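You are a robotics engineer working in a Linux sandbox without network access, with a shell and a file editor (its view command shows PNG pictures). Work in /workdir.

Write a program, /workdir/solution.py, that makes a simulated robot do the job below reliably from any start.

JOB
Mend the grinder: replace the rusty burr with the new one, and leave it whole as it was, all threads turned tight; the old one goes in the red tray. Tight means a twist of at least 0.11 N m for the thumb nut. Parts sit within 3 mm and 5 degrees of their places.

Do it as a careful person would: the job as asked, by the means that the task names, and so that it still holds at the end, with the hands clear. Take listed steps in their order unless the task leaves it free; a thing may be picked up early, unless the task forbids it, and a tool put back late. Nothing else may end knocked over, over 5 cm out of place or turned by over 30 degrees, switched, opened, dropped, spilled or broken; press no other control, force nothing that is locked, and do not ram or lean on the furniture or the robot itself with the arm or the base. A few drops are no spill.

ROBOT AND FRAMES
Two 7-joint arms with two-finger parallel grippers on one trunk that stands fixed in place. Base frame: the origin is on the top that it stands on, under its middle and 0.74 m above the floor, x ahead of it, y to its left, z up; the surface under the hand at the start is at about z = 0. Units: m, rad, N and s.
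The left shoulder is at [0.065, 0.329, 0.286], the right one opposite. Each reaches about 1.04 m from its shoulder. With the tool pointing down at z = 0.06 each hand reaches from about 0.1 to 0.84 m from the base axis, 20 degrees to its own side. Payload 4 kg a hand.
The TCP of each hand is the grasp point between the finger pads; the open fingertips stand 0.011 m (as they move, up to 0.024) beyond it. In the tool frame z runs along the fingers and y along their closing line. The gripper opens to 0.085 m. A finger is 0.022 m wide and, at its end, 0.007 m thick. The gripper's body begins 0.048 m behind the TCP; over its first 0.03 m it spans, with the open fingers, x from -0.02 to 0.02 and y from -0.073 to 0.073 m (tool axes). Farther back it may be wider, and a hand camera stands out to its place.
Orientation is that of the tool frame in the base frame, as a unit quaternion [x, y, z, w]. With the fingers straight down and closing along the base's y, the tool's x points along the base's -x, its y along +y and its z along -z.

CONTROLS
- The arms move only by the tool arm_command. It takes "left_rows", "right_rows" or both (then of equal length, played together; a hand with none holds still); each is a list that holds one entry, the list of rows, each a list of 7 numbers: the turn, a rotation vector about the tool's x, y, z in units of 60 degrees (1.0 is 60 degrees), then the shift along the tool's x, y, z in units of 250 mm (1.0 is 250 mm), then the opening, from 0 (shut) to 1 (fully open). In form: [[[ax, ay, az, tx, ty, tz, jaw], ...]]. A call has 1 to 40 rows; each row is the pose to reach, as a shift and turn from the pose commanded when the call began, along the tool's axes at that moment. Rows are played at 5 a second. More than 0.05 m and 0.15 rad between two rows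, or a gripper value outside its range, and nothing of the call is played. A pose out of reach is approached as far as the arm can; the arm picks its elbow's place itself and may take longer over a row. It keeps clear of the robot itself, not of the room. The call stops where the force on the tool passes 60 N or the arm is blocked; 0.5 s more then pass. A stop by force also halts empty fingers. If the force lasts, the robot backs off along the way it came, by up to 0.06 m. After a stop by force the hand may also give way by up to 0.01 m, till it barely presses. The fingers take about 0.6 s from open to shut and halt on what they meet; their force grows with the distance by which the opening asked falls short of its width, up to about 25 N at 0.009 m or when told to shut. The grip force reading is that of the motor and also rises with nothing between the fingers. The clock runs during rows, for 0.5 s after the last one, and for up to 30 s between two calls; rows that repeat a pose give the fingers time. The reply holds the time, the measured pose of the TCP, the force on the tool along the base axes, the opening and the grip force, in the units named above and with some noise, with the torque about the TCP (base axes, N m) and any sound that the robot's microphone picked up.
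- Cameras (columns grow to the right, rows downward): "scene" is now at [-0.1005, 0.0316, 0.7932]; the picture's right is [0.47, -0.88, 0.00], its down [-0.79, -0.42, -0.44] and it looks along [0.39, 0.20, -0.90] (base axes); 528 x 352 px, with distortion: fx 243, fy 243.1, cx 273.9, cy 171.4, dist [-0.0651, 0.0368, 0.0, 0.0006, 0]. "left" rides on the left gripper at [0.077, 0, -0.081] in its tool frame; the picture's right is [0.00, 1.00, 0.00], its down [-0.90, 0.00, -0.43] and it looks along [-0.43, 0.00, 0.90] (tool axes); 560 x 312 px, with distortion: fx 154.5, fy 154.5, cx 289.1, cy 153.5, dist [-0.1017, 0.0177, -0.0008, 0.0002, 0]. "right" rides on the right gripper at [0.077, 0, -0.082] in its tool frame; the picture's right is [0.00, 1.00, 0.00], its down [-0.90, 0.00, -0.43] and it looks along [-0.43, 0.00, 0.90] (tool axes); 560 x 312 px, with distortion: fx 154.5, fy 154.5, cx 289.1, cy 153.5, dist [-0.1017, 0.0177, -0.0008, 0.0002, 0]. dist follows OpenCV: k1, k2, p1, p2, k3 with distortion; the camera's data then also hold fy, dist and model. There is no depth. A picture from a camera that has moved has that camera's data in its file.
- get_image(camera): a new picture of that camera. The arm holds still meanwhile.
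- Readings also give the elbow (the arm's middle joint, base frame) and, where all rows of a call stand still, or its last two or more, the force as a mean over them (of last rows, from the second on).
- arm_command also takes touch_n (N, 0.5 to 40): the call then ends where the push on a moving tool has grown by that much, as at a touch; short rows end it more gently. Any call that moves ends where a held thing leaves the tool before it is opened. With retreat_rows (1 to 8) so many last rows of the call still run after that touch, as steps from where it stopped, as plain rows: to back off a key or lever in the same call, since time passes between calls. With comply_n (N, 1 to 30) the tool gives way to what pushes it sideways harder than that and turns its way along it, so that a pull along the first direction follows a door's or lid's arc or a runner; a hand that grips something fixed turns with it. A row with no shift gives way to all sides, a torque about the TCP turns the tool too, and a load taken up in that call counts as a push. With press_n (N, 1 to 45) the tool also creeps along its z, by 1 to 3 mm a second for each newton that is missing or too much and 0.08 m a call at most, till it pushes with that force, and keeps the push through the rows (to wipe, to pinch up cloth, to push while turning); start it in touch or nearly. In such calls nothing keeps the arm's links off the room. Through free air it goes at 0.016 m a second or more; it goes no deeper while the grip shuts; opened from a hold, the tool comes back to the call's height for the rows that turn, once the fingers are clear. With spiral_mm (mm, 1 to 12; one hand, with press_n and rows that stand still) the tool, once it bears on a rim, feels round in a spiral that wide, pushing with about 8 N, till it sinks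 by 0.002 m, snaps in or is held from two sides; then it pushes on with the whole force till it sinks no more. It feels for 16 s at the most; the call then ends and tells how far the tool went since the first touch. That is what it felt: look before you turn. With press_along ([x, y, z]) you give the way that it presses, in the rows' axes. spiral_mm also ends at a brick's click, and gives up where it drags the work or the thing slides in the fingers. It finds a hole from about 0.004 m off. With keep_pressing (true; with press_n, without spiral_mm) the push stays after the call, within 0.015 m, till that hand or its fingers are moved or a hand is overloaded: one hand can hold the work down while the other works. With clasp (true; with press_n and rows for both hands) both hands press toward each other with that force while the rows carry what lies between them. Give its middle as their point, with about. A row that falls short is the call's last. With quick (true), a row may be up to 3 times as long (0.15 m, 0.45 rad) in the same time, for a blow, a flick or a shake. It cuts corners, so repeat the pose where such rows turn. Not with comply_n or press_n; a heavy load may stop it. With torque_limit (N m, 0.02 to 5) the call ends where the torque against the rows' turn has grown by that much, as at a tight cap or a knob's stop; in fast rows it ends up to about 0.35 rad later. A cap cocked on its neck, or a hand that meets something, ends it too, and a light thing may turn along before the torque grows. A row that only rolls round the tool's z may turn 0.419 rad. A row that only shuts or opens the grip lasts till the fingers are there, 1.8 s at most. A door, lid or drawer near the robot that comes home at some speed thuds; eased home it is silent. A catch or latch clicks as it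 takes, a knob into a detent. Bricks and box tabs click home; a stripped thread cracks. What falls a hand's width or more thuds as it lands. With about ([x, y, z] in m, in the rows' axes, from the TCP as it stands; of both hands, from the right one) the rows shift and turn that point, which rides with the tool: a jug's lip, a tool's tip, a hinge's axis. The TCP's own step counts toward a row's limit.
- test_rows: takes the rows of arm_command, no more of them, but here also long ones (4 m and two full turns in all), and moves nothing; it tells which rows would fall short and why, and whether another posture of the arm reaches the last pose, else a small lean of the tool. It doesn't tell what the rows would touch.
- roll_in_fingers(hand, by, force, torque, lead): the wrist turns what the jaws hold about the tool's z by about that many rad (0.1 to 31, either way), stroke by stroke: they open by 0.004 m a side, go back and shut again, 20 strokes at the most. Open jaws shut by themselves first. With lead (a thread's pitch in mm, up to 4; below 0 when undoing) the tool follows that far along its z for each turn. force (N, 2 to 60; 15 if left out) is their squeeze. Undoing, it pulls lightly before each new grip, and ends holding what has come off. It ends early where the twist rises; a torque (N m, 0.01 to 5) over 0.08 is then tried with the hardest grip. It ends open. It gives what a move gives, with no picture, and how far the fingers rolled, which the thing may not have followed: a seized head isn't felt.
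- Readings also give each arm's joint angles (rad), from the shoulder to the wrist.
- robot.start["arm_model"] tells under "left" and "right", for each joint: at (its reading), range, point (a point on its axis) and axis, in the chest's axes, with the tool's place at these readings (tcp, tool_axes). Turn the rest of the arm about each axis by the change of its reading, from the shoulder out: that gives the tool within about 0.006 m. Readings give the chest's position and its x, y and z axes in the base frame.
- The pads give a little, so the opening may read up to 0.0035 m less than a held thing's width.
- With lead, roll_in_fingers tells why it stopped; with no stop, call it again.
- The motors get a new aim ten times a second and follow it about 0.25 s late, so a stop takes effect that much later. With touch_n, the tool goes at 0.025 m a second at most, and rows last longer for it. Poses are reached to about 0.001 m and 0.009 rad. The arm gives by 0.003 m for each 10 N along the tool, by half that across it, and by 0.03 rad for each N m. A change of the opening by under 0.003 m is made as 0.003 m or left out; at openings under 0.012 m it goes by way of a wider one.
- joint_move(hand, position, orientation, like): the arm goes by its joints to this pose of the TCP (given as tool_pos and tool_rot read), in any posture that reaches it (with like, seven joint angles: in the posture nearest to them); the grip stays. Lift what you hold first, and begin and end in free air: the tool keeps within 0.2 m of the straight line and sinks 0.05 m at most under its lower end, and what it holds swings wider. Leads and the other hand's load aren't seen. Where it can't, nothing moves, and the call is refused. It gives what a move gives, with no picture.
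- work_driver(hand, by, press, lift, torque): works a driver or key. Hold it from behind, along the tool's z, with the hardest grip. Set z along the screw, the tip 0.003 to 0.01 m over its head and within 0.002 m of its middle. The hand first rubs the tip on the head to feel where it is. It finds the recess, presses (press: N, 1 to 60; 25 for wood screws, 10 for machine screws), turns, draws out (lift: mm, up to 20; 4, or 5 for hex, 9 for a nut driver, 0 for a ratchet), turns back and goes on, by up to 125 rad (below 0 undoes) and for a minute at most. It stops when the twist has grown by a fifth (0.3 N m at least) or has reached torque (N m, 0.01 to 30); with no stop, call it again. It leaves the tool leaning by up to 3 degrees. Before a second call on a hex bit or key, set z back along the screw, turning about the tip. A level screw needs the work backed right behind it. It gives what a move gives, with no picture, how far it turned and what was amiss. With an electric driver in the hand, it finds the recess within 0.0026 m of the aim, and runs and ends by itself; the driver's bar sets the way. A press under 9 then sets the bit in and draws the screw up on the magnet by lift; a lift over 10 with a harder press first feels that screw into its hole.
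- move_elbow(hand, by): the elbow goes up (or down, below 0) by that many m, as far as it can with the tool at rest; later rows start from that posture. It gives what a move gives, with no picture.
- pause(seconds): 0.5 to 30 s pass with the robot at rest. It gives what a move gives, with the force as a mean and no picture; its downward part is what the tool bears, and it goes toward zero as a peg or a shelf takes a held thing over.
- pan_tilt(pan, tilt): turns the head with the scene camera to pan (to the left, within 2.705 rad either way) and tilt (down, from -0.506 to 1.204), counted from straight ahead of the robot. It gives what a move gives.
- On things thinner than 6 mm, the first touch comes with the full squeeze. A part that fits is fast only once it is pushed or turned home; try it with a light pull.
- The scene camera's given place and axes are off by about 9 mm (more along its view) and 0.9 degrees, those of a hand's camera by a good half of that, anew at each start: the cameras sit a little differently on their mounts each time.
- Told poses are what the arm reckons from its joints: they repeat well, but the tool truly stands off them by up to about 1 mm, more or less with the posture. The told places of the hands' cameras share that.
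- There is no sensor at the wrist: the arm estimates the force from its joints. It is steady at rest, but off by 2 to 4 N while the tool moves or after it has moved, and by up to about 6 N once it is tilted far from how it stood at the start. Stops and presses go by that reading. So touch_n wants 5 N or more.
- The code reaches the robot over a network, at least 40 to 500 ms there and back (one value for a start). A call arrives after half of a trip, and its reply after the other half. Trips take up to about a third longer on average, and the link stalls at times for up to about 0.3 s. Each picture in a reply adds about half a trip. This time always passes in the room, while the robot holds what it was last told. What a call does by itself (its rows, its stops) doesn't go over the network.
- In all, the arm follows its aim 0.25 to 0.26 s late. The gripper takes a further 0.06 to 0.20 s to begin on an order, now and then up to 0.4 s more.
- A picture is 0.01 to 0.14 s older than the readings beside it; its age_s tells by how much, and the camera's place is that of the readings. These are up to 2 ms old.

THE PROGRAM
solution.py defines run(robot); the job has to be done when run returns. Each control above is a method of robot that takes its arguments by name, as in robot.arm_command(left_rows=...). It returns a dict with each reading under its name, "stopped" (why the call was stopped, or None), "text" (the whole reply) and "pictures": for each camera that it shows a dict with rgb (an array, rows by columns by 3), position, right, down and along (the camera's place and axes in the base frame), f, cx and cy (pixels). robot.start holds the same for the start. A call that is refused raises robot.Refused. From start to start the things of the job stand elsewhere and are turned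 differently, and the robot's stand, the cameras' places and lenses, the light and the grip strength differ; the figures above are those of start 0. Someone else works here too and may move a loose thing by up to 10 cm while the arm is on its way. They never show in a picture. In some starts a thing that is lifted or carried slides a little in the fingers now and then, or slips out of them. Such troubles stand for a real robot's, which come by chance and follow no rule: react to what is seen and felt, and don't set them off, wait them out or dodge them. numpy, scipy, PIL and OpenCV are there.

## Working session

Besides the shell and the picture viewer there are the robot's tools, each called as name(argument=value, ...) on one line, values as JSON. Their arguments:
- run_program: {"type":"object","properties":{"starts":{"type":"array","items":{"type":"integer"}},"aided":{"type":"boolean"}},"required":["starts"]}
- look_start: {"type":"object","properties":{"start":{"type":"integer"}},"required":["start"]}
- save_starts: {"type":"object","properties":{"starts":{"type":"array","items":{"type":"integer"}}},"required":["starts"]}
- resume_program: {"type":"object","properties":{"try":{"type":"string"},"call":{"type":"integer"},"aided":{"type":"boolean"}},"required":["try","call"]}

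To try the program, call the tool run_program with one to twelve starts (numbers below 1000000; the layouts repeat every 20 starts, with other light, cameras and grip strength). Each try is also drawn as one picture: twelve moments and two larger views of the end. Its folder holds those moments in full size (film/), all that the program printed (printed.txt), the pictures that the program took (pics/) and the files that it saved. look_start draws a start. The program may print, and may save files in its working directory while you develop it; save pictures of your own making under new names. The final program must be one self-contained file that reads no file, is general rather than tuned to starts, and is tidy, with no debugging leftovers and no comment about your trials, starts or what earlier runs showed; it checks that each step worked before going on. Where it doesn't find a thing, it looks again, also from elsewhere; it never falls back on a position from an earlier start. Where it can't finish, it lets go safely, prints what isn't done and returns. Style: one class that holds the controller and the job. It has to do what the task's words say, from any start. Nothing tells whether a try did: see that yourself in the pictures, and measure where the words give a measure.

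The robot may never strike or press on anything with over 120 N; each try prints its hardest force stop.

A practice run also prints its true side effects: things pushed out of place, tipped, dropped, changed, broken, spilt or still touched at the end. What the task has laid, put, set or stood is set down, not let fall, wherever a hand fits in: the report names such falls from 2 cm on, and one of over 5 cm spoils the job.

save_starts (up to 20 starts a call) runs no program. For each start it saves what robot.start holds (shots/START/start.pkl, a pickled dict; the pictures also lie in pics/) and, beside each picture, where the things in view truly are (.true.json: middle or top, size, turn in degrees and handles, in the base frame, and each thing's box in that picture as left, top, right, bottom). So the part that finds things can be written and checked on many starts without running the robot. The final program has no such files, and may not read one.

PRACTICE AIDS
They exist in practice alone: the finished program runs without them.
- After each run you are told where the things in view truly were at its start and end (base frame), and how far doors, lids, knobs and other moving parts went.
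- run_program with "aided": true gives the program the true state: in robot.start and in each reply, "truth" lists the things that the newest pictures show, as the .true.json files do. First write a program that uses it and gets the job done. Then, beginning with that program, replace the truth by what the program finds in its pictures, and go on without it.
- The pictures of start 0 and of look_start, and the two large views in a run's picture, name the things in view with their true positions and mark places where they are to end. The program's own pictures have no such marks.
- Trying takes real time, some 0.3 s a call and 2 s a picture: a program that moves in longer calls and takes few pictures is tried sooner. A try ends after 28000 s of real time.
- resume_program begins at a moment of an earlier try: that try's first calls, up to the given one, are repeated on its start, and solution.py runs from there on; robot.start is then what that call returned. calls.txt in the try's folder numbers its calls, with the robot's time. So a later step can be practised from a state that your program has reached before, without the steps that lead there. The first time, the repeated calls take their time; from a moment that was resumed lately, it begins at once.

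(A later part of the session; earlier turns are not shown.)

```bash
cd /workdir; sed -n 560,852p main.py
```

```text
            self.here, self.axes = np.r_[tcp, goal[3:]], tool_axes(goal)
        else:
            yaw = self.here[3] if yaw is None else yaw
            yaw += wrap(math.atan2(-self.axes[0, 1], self.axes[1, 1]) - yaw)
            self.here = np.r_[tcp, yaw, math.atan2(self.axes[2, 0], -self.axes[2, 2])]
        if self.held and not self.holds(self.held):
            lost, self.held = self.held, None
            raise LookupError(f"the {lost.name} has left the fingers")
        return arrived

    def play(self, turns, shifts, goal, **options):
        rows = [[*map(float, turn / math.radians(60)), *map(float, shift / 0.25), self.opening / JAW_SPAN]
                for turn, shift in zip(turns, shifts)]
        reading = self.robot.arm_command(**{f"{self.hand}_rows": [rows]}, **options)
        return self.take_stock(reading, goal, (self.here[3] + goal[3]) / 2)

    def steps(self, stances, step=0.04):
        """Straight lines from here through some stances, cut into rows."""
        path = [self.here]
        for stance in stances:
            change = stance - path[-1]
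            count = math.ceil(max(norm(change[:3]) / step, norm(change[3:]) / 0.135, 0.1))
            path += list(np.linspace(path[-1], stance, count + 1)[1:])
        return np.array(path[1:])

    def move(self, *stances, step=0.04, **options):
        """Goes straight from stance to stance; tells whether it got to the last."""
        path = self.steps(stances, step)
        while len(path):
            count = max(np.cumprod(np.abs(path[:40, 3] - self.here[3]) < 2.8).sum(), 1)
            rows, path = path[:count], path[count:]
            turns = Rotation.from_matrix(self.axes.T @ tool_axes(rows)).as_rotvec()
            if not self.play(turns, (rows[:, :3] - self.here[:3]) @ self.axes, rows[-1], **options):
                return False
        return True

    def twist(self, yaw, pitch=0.0, point=None, **options):
        """Rolls the upright hand toward a heading, as far as the elbow lets it; tells the angle.

        At the end it follows a thread's pitch, or goes to a point.
        """
        start = self.here
        path = np.linspace(start, np.r_[start[:3], yaw, 0.0], int(abs(yaw - start[3]) / ROLL_STEP) + 2)[1:]
        yaws = path[:max(self.poised(path, sway=1.5), 1), 3]
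        if point is None:
            point = start[:3] + UP * pitch * (yaws[-1] - start[3]) / math.tau
        shifts = np.zeros((len(yaws) + 1, 3))
        shifts[-1] = (point - start[:3]) @ self.axes
        turns = (start[3] - np.r_[yaws, yaws[-1]])[:, None] * UP
        self.play(turns, shifts, np.r_[point, yaws[-1], 0.0], **options)
        return self.here[3] - start[3]

    def set_jaws(self, opening):
        self.opening, self.held = opening, None
        self.play([np.zeros(3)], [np.zeros(3)], self.here)

    def joint_move(self, hand, tcp, axes, like):
        try:
            self.reading = self.robot.joint_move(
                hand=hand, position=tcp.tolist(), like=np.asarray(like, float).tolist(),
                orientation=Rotation.from_matrix(axes).as_quat().tolist())
        except self.robot.Refused:
            return False
        return not self.reading["stopped"]

    def take_up(self, hand):
        """Makes a hand the working one."""
        self.hand = hand
        tcp = self.tool_pose(hand, self.reading)[0]
        self.take_stock(self.reading, yaw=float(self.easy_yaw(tcp)))

    def stow(self, hand):
        """Stands an arm upright and then leans it back, out of the other's way."""
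        for tilt in (0.0, -0.45):
            angles = np.r_[0, tilt, 0, 0.7, 0, 1.2, self.reading[f"{hand}_joint angles"][6]]
            points, _, axes = self.chain(self.arms[hand], angles)
            if not self.joint_move(hand, points[7], axes, angles):
                break
        if self.tool_pose(hand, self.reading)[0][2] < 0.6:
            working = self.hand
            self.take_up(hand)
            self.move(np.r_[0.3, self.arms[hand].shoulder[1], 0.6, self.here[3], 0.0])
            self.take_up(working)

    def cruise(self, track, leeway):
        """The height at which the hand and its load clear everything along a track."""
        foot = OVER_MILL if self.on_map(self.to_leaflet, track).min() > leeway else OVER_LEAFLET
        return foot + (self.held.hold if self.held else 0.025)

    def swing_to(self, goal):
        """Goes by the joints, over everything, into the elbow-up posture above a stance."""
        track = [self.chain(self.arms[self.hand], angles)[0][7]
                 for angles in np.linspace(self.joints, self.posture(goal)[0], 12)]
        height = self.cruise(np.array(track), 0.12) + 0.04
        high = np.r_[goal[:2], max(goal[2], height), goal[3:]]
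        if self.here[2] < height - 0.005:
            self.move(self.here + rise(height - self.here[2]))
        done = self.joint_move(self.hand, high[:3], tool_axes(high), self.posture(high)[0])
        return self.take_stock(self.reading, high, high[3] if done else None)

    def route(self, goal):
        """Stances that lead up, round the robot's mast and shoulder, and down to a goal."""
        change = goal - self.here
        if norm(change[:2]) < 0.005 and norm(change[3:]) < 0.05:
            return [goal]
        count = math.ceil(max(norm(change[:2]) / 0.033, norm(change[3:]) / 0.13, 1))
        path = np.linspace(self.here, goal, count + 1)
        for centre in (np.zeros(2), self.arms[self.hand].shoulder[:2]):
            away = path[:, :2] - centre
            push = np.maximum(0.22 / norm(away) - 1, 0) * np.sin(np.linspace(0, math.pi, count + 1))
            path[:, :2] += away * (push * min(norm(change[:2]) / 0.2, 1))[:, None]
        path[:, 2] = np.maximum(path[:, 2], self.cruise(path, 0.06))
        return [*path, goal] if path[-1, 2] > goal[2] else list(path)

    def travel(self, goal):
        """Goes to a stance over everything in between: by rows, or else by the joints."""
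        swung = False
        for _ in range(4):
            path = self.steps(self.route(goal))
            if (swung or self.poised(path) == len(path)) and self.move(*path):
                return
            swung = self.swing_to(goal) or self.swing_to((self.here + goal) / 2) and self.swing_to(goal)
        raise RuntimeError(f"the {self.hand} hand can't get to {np.round(goal[:3], 2)}")

    def line_up(self, stance):
        """Comes down to a stance and trims away the sideways error."""
        self.move(stance)
        for _ in range(2):
            if norm(self.here[:2] - stance[:2]) > 0.0004:
                self.move(stance)

    def lower(self, stance):
        """Goes down gently until it gets there or touches; tells how far above it stays."""
        if not self.move(stance, touch_n=6) and self.here[2] > stance[2] + 0.007:
            self.move(stance, touch_n=7)
        return self.here[2] - stance[2]

    def feel_for_hole(self, radius=3):
        """Presses down lightly and feels round until the held part sinks."""
        self.play(np.zeros((2, 3)), np.zeros((2, 3)), self.here, press_n=8, spiral_mm=radius,
                  press_along=(-UP @ self.axes).tolist())
        self.take_stock(self.reading)

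    # ----------------------------------------------------------------- finding

    def other_views(self):
        """Pictures from further places, for what the first ones don't show."""
        for pan in (0.0, 0.7, -0.7):
            self.robot.pan_tilt(pan=pan, tilt=1.05)
            yield self.look("scene")
        for hand, arm in self.arms.items():
            self.take_up(hand)
            start = self.here.copy()
            for x, y in ((0.25, 0.9), (0.45, 0.6), (0.25, 0.4)):
                where = np.array([x, y * arm.shoulder[1]])
                self.move(self.here + rise(max(0.4 - self.here[2], 0)),
                          self.stance(where, 0.4, self.here[3], 0.4))
                yield self.look()
            self.move(start)

    def survey(self):
        """Finds the grinder and both trays, and maps the table."""
        wanted = {"grinder": MILL_MARKS, RED: TRAY_MARKS[RED], BLUE: TRAY_MARKS[BLUE]}
        best = {key: (None, 0.55) for key in wanted}
        first = [self.develop(*item) for item in self.robot.start["pictures"].items()]
        further = self.other_views()
        while first or any(pose is None for pose, _ in best.values()):
            view = first.pop() if first else next(further, None)
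            if view is None:
                raise RuntimeError("the grinder or one of the trays is nowhere to be seen")
            self.views.append(view)
            for key, marks in wanted.items():
                found = self.search(view, marks, (0.4, 0.0, 0.0), span=0.75, step=0.004)
                best[key] = max(best[key], found, key=lambda item: item[1])
        self.mill = best.pop("grinder")[0]
        self.trays = {colour: pose for colour, (pose, _) in best.items()}
        self.draw_map()

    def find_box(self, view, span=0.15):
        """The pose of the grinder's box in a view from above, or None."""
        pose, score = self.search(view, BOX_MARKS, self.mill, span=span,
                                  turns=np.radians(np.arange(-45, 45, 3)))
        return pose if score > 0.55 else None

    def locate_mill(self, part):
        """Measures the grinder from straight above; gives the heading for a part's grip and the view."""
        for attempt in range(5):
            yaw = self.best_yaw(part, self.mill, part.seat)[0]
            self.travel(self.viewing(part, self.mill, OVER_MILL + 0.04 * max(attempt - 1, 0), yaw))
            view = self.look()
            pose = self.find_box(view, 0.15 + 0.03 * attempt)
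            if pose is None:
                continue
            pose, _, quality = self.measure(view, [BOX_OUTLINE], pose)
            moved, self.mill = norm(pose[:2] - self.mill[:2]), pose
            if moved < 0.012 and quality > 0.4:
                return (yaw if part is not self.crank else self.best_yaw(part, pose, part.seat)[0]), view
        raise RuntimeError("the grinder can't be made out")

    def calibration_stances(self):
        """Views of the grinder from three headings and with a lean, as far apart as there is room."""
        yaws = self.easy_yaw(self.mill) + np.linspace(-2.3, 2.3, 24)
        upright = self.stance(self.mill, 0.215, yaws, 0.0, 0.077)
        costs = self.strain(upright) + self.crowding(upright, self.posts(self.mill))
        ways = np.exp(1j * yaws)
        total = sum(np.ix_(costs, costs, costs)) + np.abs(sum(np.ix_(ways, ways, ways))) ** 2
        low, middle, high = sorted(np.unravel_index(total.argmin(), total.shape))
        leaning = self.stance(self.mill, 0.225, self.best_yaw(self.ring, self.mill, self.ring.seat)[0],
                              self.ring.lean, 0.035)
        return [upright[high], upright[middle], upright[low], leaning, upright[middle] + rise(0.07)]

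    def calibrate(self):
        """Learns how the hand's camera truly sits, and how the grinder and its crank stand."""
        self.swing_to(self.viewing(self.nut, self.mill, OVER_LEAFLET, self.best_yaw(
            self.nut, self.mill, self.nut.seat)[0]))
        for _ in range(3):
            view = self.look()
            pose, score = self.search(view, MILL_MARKS, self.mill, span=0.2, step=0.002)
            if score > 0.55:
                self.mill = pose
            views, poses = [view], []
            for stance in self.calibration_stances():
                self.travel(stance)
                view = self.look()
                pose = self.find_box(view)
                if pose is None or norm(pose[:2] - self.mill[:2]) > 0.025:
                    break
                views.append(view)
                poses.append(self.measure(view, [BOX_OUTLINE], pose)[0])
                self.mill[2] = poses[-1][2]
            else:
                mount, pose, misfit = self.solve_mount(views[1:], poses)
                if misfit < 0.5:
                    break
        else:
            raise RuntimeError("the grinder can't be measured")
        self.mounts[self.hand] = mount
        for view in self.views + views:
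            self.remount(view, self.mounts[view.camera])
        ways = [pose + [0, 0, k * math.pi / 2] for k in range(4)]
        self.mill = max(ways, key=lambda way: sum(
            self.share(view, self.crank.marks[2], way, self.crank.seat) for view in views))
        self.views += views
        self.draw_map()

    def find_part(self, view, part, near, z, span=0.15):
        """The pose of a part that stands upright at some height, or None."""
        turns = np.radians(np.arange(-180, 180, 3)) if part is self.crank else (0.0,)
        pose, score = self.search(view, part.marks, near, z, span, turns=turns)
        if score < 0.6:
            return None
        pose, _, quality = self.measure(view, part.outlines, pose, z)
        return pose if quality > 0.4 else None

    def locate_part(self, part):
        """Measures a part that lies loose from straight above; gives the heading for its grip."""
        higher = 0.0
        for _ in range(6):
            yaw = self.best_yaw(part, part.pose, part.z)[0]
            self.travel(self.viewing(part, self.middle(part), OVER_TABLE + higher, yaw))
            pose = self.find_part(self.look(), part, part.pose, part.z, 0.15 + higher)
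            if pose is None:
                higher += 0.05
                continue
            moved, part.pose = norm(pose[:2] - part.pose[:2]), pose
            best = self.best_yaw(part, pose, part.z)[0]
            if moved < 0.012 and not higher and (part is not self.crank or abs(best - yaw) < 0.3):
                return best if part is self.crank else yaw
            higher = 0.0
        raise RuntimeError(f"the {part.name} can't be found standing upright")

    def locate_tray(self, colour, part):
        """Measures a tray from above; gives the heading at which to work in it."""
        for attempt in range(4):
            near = self.trays[colour]
            yaw = self.best_yaw(part, near, 0.0)[0]
            self.travel(self.viewing(part, near, OVER_MILL + 0.03 * attempt, yaw))
            pose, score = self.search(self.look(), TRAY_MARKS[colour], near, span=0.2, step=0.002)
            if score > 0.55:
                self.trays[colour] = pose
                if norm(pose[:2] - near[:2]) < 0.03:
                    return yaw
        raise RuntimeError("a tray can't be made out")

    def shows_on_mill(self, view, part):
        """Whether a part is seen in its place on the spindle."""
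        if part is self.crank:
            return self.share(view, part.marks[1], self.mill, part.seat) > 0.5
        if part is self.new:
            return self.share(view, self.rusty.marks[1], self.mill, part.seat) < 0.3
        return self.share(view, part.marks[0], self.mill, part.seat) > 0.5

    # ---------------------------------------------------------------- handling
```

```bash
cd /workdir; cat dbg.py; cat x1.py; cat tab.txt | head -50; ls runs | tail -30
```

```text
# ======================= development wrapper =======================
import time as _time, traceback as _tb
np.set_printoptions(precision=4, suppress=True, linewidth=200)
_TN = {"thumb nut": "thumb nut", "crank": "mill crank", "cover": "hopper cover", "hopper": "mill hopper",
       "ring burr": "ring burr", "rusty burr": "rusty burr", "new burr": "new burr"}
_LOG = open("log.txt", "w")
def _log(self, *a, loud=False):
    s = "%6.1f " % self.reading.get("time", 0) + " ".join(str(x) for x in a)
    _LOG.write(s + "\n"); _LOG.flush()
    if loud: print(s)
def _truth(self, name):
    for t in _LAST[0].get("truth") or []:
        if t["name"] == name: return t
def _fmt(x):
    if isinstance(x, Record): return getattr(x, "name", "rec")
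    if isinstance(x, np.ndarray) and x.ndim > 1: return "arr"
    if isinstance(x, (tuple, list)): return "(" + ", ".join(_fmt(y) for y in x) + ")"
    if isinstance(x, (float, np.floating)): return "%.4f" % x
    if callable(x): return x.__name__
    return str(x)
def _wrap(name, post=None, pre=True):
    f = getattr(GrinderMender, name)
    def g(self, *a, **k):
        if pre: _log(self, ">", name, _fmt(a), k or "")
        r = f(self, *a, **k)
        if post: post(self, r, *a, **k)
        return r
    g.__name__ = name
    setattr(GrinderMender, name, g)
def _ret(name):
    return lambda self, r, *a, **k: _log(self, "  <", name, _fmt(r))
def _p_look(self, r, *a, **k):
    _log(self, "  look", r.camera, "here", self.here, "joints", np.round(self.joints, 2))
    if self.held:
        t = _truth(self, _TN[self.held.name])
        if t:
            c = np.array(t["centre"]); yaw = self.here[3]; p = self.held
            foot = self.here[:3] - (p.ahead + p.off) * heading(yaw) - p.aside * heading(yaw + math.pi / 2) + p.middle * heading(yaw - p.turn)
            d = c - foot
            _log(self, "  INHAND", p.name, "ahead %.1f aside %.1f foot %.1f tilt %s gap %.4f" % (1000 * d @ heading(yaw), 1000 * d @ heading(yaw + math.pi / 2), 1000 * (t["foot_top_z"][0] - self.here[2] + p.hold), t.get("tilt"), self.gap),
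                 "yawerr %.1f" % math.degrees(wrap(math.radians(t["yaw"]) - yaw + p.turn)) if p is self.crank else "")
def _p_mill(self, r, *a, **k):
    t = _truth(self, "coffee grinder")
    _log(self, "  MILL", self.mill, *(["err mm", np.round(1000 * (self.mill[:2] - t["centre"][:2]), 1), "deg %.1f" % math.degrees(wrap(self.mill[2] - math.radians(t["yaw"])))] if t else []))
def _p_part(self, r, part):
    t = _truth(self, _TN[part.name])
    _log(self, "  PART", part.name, part.pose, *(["err mm", np.round(1000 * (self.middle(part) - t["centre"][:2]), 1), "tilt", t.get("tilt"), "deg %.1f" % math.degrees(wrap(part.pose[2] - math.radians(t["yaw"])))] if t else []))
def _p_stock(self, r, reading, goal=None, yaw=None):
    h = self.hand
    txt = reading["text"]
    extra = [l for l in txt.split("\n") if not l.startswith(("left_", "right_", "time", "chest", "head", "truth"))]
    _log(self, "    @", self.here, "ok" if r else "NO", "F", np.round(reading[h + "_ft_force"], 1), "gap %.4f" % self.gap, "q", np.round(self.joints, 2),
         "" if r or goal is None else "goal %s" % goal, reading.get("stopped") or "", " | ".join(extra)[:260] if not r else "")
_wrap("look", _p_look, pre=False)
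_wrap("locate_mill", _p_mill); _wrap("calibrate", lambda s, r: (_p_mill(s, r), _log(s, "mount", s.mounts[s.hand])))
_wrap("locate_part", _p_part)
_ts = GrinderMender.take_stock
def _take_stock(self, reading, goal=None, yaw=None):
    try:
        r = _ts(self, reading, goal, yaw)
    except LookupError:
        _p_stock(self, False, reading, goal, yaw); raise
    _p_stock(self, r, reading, goal, yaw)
    if "leant" in reading["text"] or "would meet" in reading["text"]:
        _log(self, "WARN", [l for l in reading["text"].split("\n") if "leant" in l or "would meet" in l][0][:150], loud=True)
    return r
GrinderMender.take_stock = _take_stock
_po = GrinderMender.poised
def _poised(self, path, sway=0.9):
    r = _po(self, path, sway)
    if r < len(path): _log(self, "  unpoised at", r, "of", len(path), path[r], sway)
    return r
GrinderMender.poised = _poised
for _n in ("search", "measure", "solve_mount", "shows_on_mill", "stroke_range", "free_spot", "lower", "nut_is_free", "choose_hand", "put_on", "tighten", "feel_nut", "is_bare", "joint_move"):
    _wrap(_n, _ret(_n), pre=_n in ("put_on", "tighten"))
for _n in ("grasp", "pull_off", "lay_aside", "scrap", "build_in", "unscrew", "screw_on", "recover", "feel_for_hole", "swing_to", "stow", "withdraw", "locate_tray", "set_down"):
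    _wrap(_n)
_wrap("shift", lambda s, r, part, deliver: _log(s, "done", part.name, deliver.__name__))
_LAST = [{}]
class _Proxy:
    def __init__(self, robot): self._r = robot
    def __getattr__(self, k): return getattr(self._r, k)
    def get_image(self, **k):
        _LAST[0] = self._r.get_image(**k)
        return _LAST[0]
def run(robot):
    m = GrinderMender(_Proxy(robot))
    try:
        m.run()
    except Exception:
        _log(m, _tb.format_exc(), loud=True)
    _log(m, "end; cpu %.0f" % _time.process_time(), m.hand, loud=True)

# ---- drop experiment
_lay = GrinderMender.lay_aside
def _drop(self, part):
    for k in range(2):
        spot, yaw = self.free_spot(part)
        over = self.gripping(part, spot, OVER_MILL if k == 0 else 0.1, yaw)
        way = self.mill[:2] - spot[:2]; way = np.r_[way / norm(way), 0, 0, 0]
        self.travel(over + 0.06 * way)
        path = self.steps([over - 0.06 * way], 0.03)
        rows = [[0., 0., 0., *map(float, (p[:3] - self.here[:3]) @ self.axes / 0.25), (part.width + 0.006) / JAW_SPAN] for p in path]
        self.held = None; self.opening = part.width + 0.006
        self.take_stock(self.robot.arm_command(**{self.hand + "_rows": [rows]}), path[-1])
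        self.opening = JAW_SPAN
        self.move(self.viewing(self.nut, spot, 0.27, yaw))
        self.look(); t = _truth(self, _TN[part.name])
        if not t:
            _log(self, "DROP", part.name, k, "unseen", loud=True); part.pose = spot; return
        c = np.array(t["centre"])
        _log(self, "DROP", part.name, k, "tilt", t.get("tilt"), "z", t["foot_top_z"], "off %.0f" % (1000 * norm(c[:2] - spot[:2])), loud=True)
        _log(self, "TRUTH", t)
        part.pose, part.z = np.r_[c[:2] - part.middle * heading(math.radians(t["yaw"]))[:2], math.radians(t["yaw"])], 0.0
        if t.get("tilt", 0) > 5 or t["foot_top_z"][0] > 0.005:
            yaw = self.best_yaw(self.nut, part.pose, 0.0)[0]
            for st in (self.viewing(self.nut, c, 0.075, yaw), self.stance(c, 0.09, yaw, 0.5, 0.0)):
                self.travel(st); self.look()
            return
        if k == 0: self.grasp(part)
GrinderMender.lay_aside = _drop
GrinderMender.scrap = _drop
def _fetch(self):
    self.locate_tray(BLUE, self.new)
    self.new.pose, self.new.z = self.trays[BLUE].copy(), 0.004
    self.grasp(self.new); _drop(self, self.new)
    raise RuntimeError("end")
GrinderMender.fetch_new_burr = _fetch
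0 L [0.3786, 0.391, 0.3517] R [0.3727, 0.0501, 0.2911] [0.487, 1.119] [0.0, -0.0001, 0.2857]
    coffee grinder [0.252, 0.264, 0.079] [0.132, 0.132, 0.159] -124.0 [0.0, 0.159]
    grounds drawer [0.235, 0.276, 0.031] [0.09, 0.121, 0.033] -124.0 [0.014, 0.047]
    new burr [0.223, -0.188, 0.022] [0.041, 0.041, 0.036] 2.0 [0.004, 0.04]
    mill hopper [0.252, 0.264, 0.097] [0.09, 0.09, 0.045] -124.0 [0.074, 0.119]
    hopper cover [0.252, 0.264, 0.125] [0.091, 0.091, 0.023] -124.0 [0.113, 0.136]
    mill crank [0.228, 0.229, 0.153] [0.109, 0.026, 0.034] -124.0 [0.136, 0.17]
    thumb nut [0.252, 0.264, 0.157] [0.027, 0.027, 0.019] -124.0 [0.148, 0.167]
    mill leaflet [0.526, 0.274, 0.133] [0.42, 0.193, 0.265] -71.0 [0.0, 0.265]
    red tray [0.259, 0.473, 0.013] [0.13, 0.13, 0.025] -109.0 [0.0, 0.025]
    spares tray [0.223, -0.188, 0.006] [0.13, 0.13, 0.012] -88.0 [0.0, 0.012]
1 L [0.3043, 0.2212, 0.4094] R [0.3669, -0.0817, 0.3777] [0.276, 1.052] [0.0, 0.0001, 0.2859]
    coffee grinder [0.555, 0.092, 0.079] [0.132, 0.132, 0.159] -160.0 [0.0, 0.159]
    grounds drawer [0.548, 0.111, 0.031] [0.09, 0.121, 0.033] -160.0 [0.014, 0.047]
    new burr [0.225, 0.065, 0.022] [0.041, 0.041, 0.036] -58.0 [0.004, 0.04]
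    mill hopper [0.555, 0.092, 0.097] [0.09, 0.09, 0.045] -160.0 [0.074, 0.119]
    hopper cover [0.555, 0.092, 0.125] [0.091, 0.091, 0.023] -160.0 [0.113, 0.136]
    mill crank [0.515, 0.077, 0.153] [0.109, 0.026, 0.034] -160.0 [0.136, 0.17]
    thumb nut [0.555, 0.092, 0.157] [0.027, 0.027, 0.019] -160.0 [0.148, 0.167]
    mill leaflet [0.565, -0.266, 0.133] [0.42, 0.193, 0.265] -162.0 [0.0, 0.265]
    spares tray [0.225, 0.065, 0.006] [0.13, 0.13, 0.012] -148.0 [0.0, 0.012]
2 L [0.4296, 0.1627, 0.3562] R [0.4858, -0.2437, 0.3243] [0.038, 1.126] [-0.0, 0.0002, 0.2858]
    coffee grinder [0.249, -0.029, 0.079] [0.132, 0.132, 0.159] -113.0 [0.0, 0.159]
    grounds drawer [0.23, -0.021, 0.031] [0.09, 0.121, 0.033] -113.0 [0.014, 0.047]
    new burr [0.325, -0.266, 0.022] [0.041, 0.041, 0.036] -6.0 [0.004, 0.04]
    mill hopper [0.249, -0.029, 0.097] [0.09, 0.09, 0.045] -113.0 [0.074, 0.119]
    hopper cover [0.249, -0.029, 0.125] [0.091, 0.091, 0.023] -113.0 [0.113, 0.136]
    mill crank [0.232, -0.068, 0.153] [0.109, 0.026, 0.034] -113.0 [0.136, 0.17]
    thumb nut [0.249, -0.029, 0.157] [0.027, 0.027, 0.019] -113.0 [0.148, 0.167]
    mill leaflet [0.581, 0.087, 0.133] [0.42, 0.193, 0.265] -91.0 [0.0, 0.265]
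    spares tray [0.325, -0.266, 0.006] [0.13, 0.13, 0.012] -96.0 [0.0, 0.012]
    red tray [0.33, 0.306, 0.013] [0.13, 0.13, 0.025] -112.0 [0.0, 0.025]
3 L [0.4178, 0.1914, 0.3525] R [0.3506, -0.1364, 0.3812] [-0.002, 1.044] [-0.0, -0.0, 0.2856]
    coffee grinder [0.439, 0.01, 0.079] [0.132, 0.132, 0.159] 39.0 [0.0, 0.159]
    new burr [0.755, -0.105, 0.022] [0.041, 0.041, 0.036] 116.0 [0.004, 0.04]
    mill hopper [0.439, 0.01, 0.097] [0.09, 0.09, 0.045] 39.0 [0.074, 0.119]
    hopper cover [0.439, 0.01, 0.125] [0.091, 0.091, 0.023] 39.0 [0.113, 0.136]
    mill crank [0.472, 0.037, 0.153] [0.109, 0.026, 0.034] 39.0 [0.136, 0.17]
    thumb nut [0.439, 0.01, 0.157] [0.027, 0.027, 0.019] 39.0 [0.148, 0.167]
    mill leaflet [0.471, 0.292, 0.133] [0.42, 0.193, 0.265] -11.0 [0.0, 0.265]
    red tray [0.15, 0.006, 0.013] [0.13, 0.13, 0.025] -17.0 [0.0, 0.025]
4 L [0.459, 0.0279, 0.3721] R [0.4116, -0.4732, 0.3562] [-0.075, 1.114] [0.0002, -0.0002, 0.2858]
    coffee grinder [0.168, -0.088, 0.079] [0.132, 0.132, 0.159] -104.0 [0.0, 0.159]
    grounds drawer [0.148, -0.083, 0.031] [0.09, 0.121, 0.033] -104.0 [0.014, 0.047]
    new burr [0.31, -0.364, 0.022] [0.041, 0.041, 0.036] 31.0 [0.004, 0.04]
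    mill hopper [0.168, -0.088, 0.097] [0.09, 0.09, 0.045] -104.0 [0.074, 0.119]
    hopper cover [0.168, -0.088, 0.125] [0.091, 0.091, 0.023] -104.0 [0.113, 0.136]
    mill crank [0.158, -0.129, 0.153] [0.109, 0.026, 0.034] -104.0 [0.136, 0.17]
    thumb nut [0.168, -0.088, 0.157] [0.027, 0.027, 0.019] -104.0 [0.148, 0.167]
    mill leaflet [0.614, -0.063, 0.133] [0.42, 0.193, 0.265] -106.0 [0.0, 0.265]
013_start10
014_start10
015_start10
016_start22
016_start25
016_start30
017_start10
017_start13
017_start2
017_start25
018_start1
018_start10
018_start2
018_start3
019_start1
019_start10
019_start2
019_start3
020_start0
020_start11
020_start13
020_start14
020_start15
020_start16
020_start17
020_start4
020_start5
020_start6
020_start7
020_start8
```

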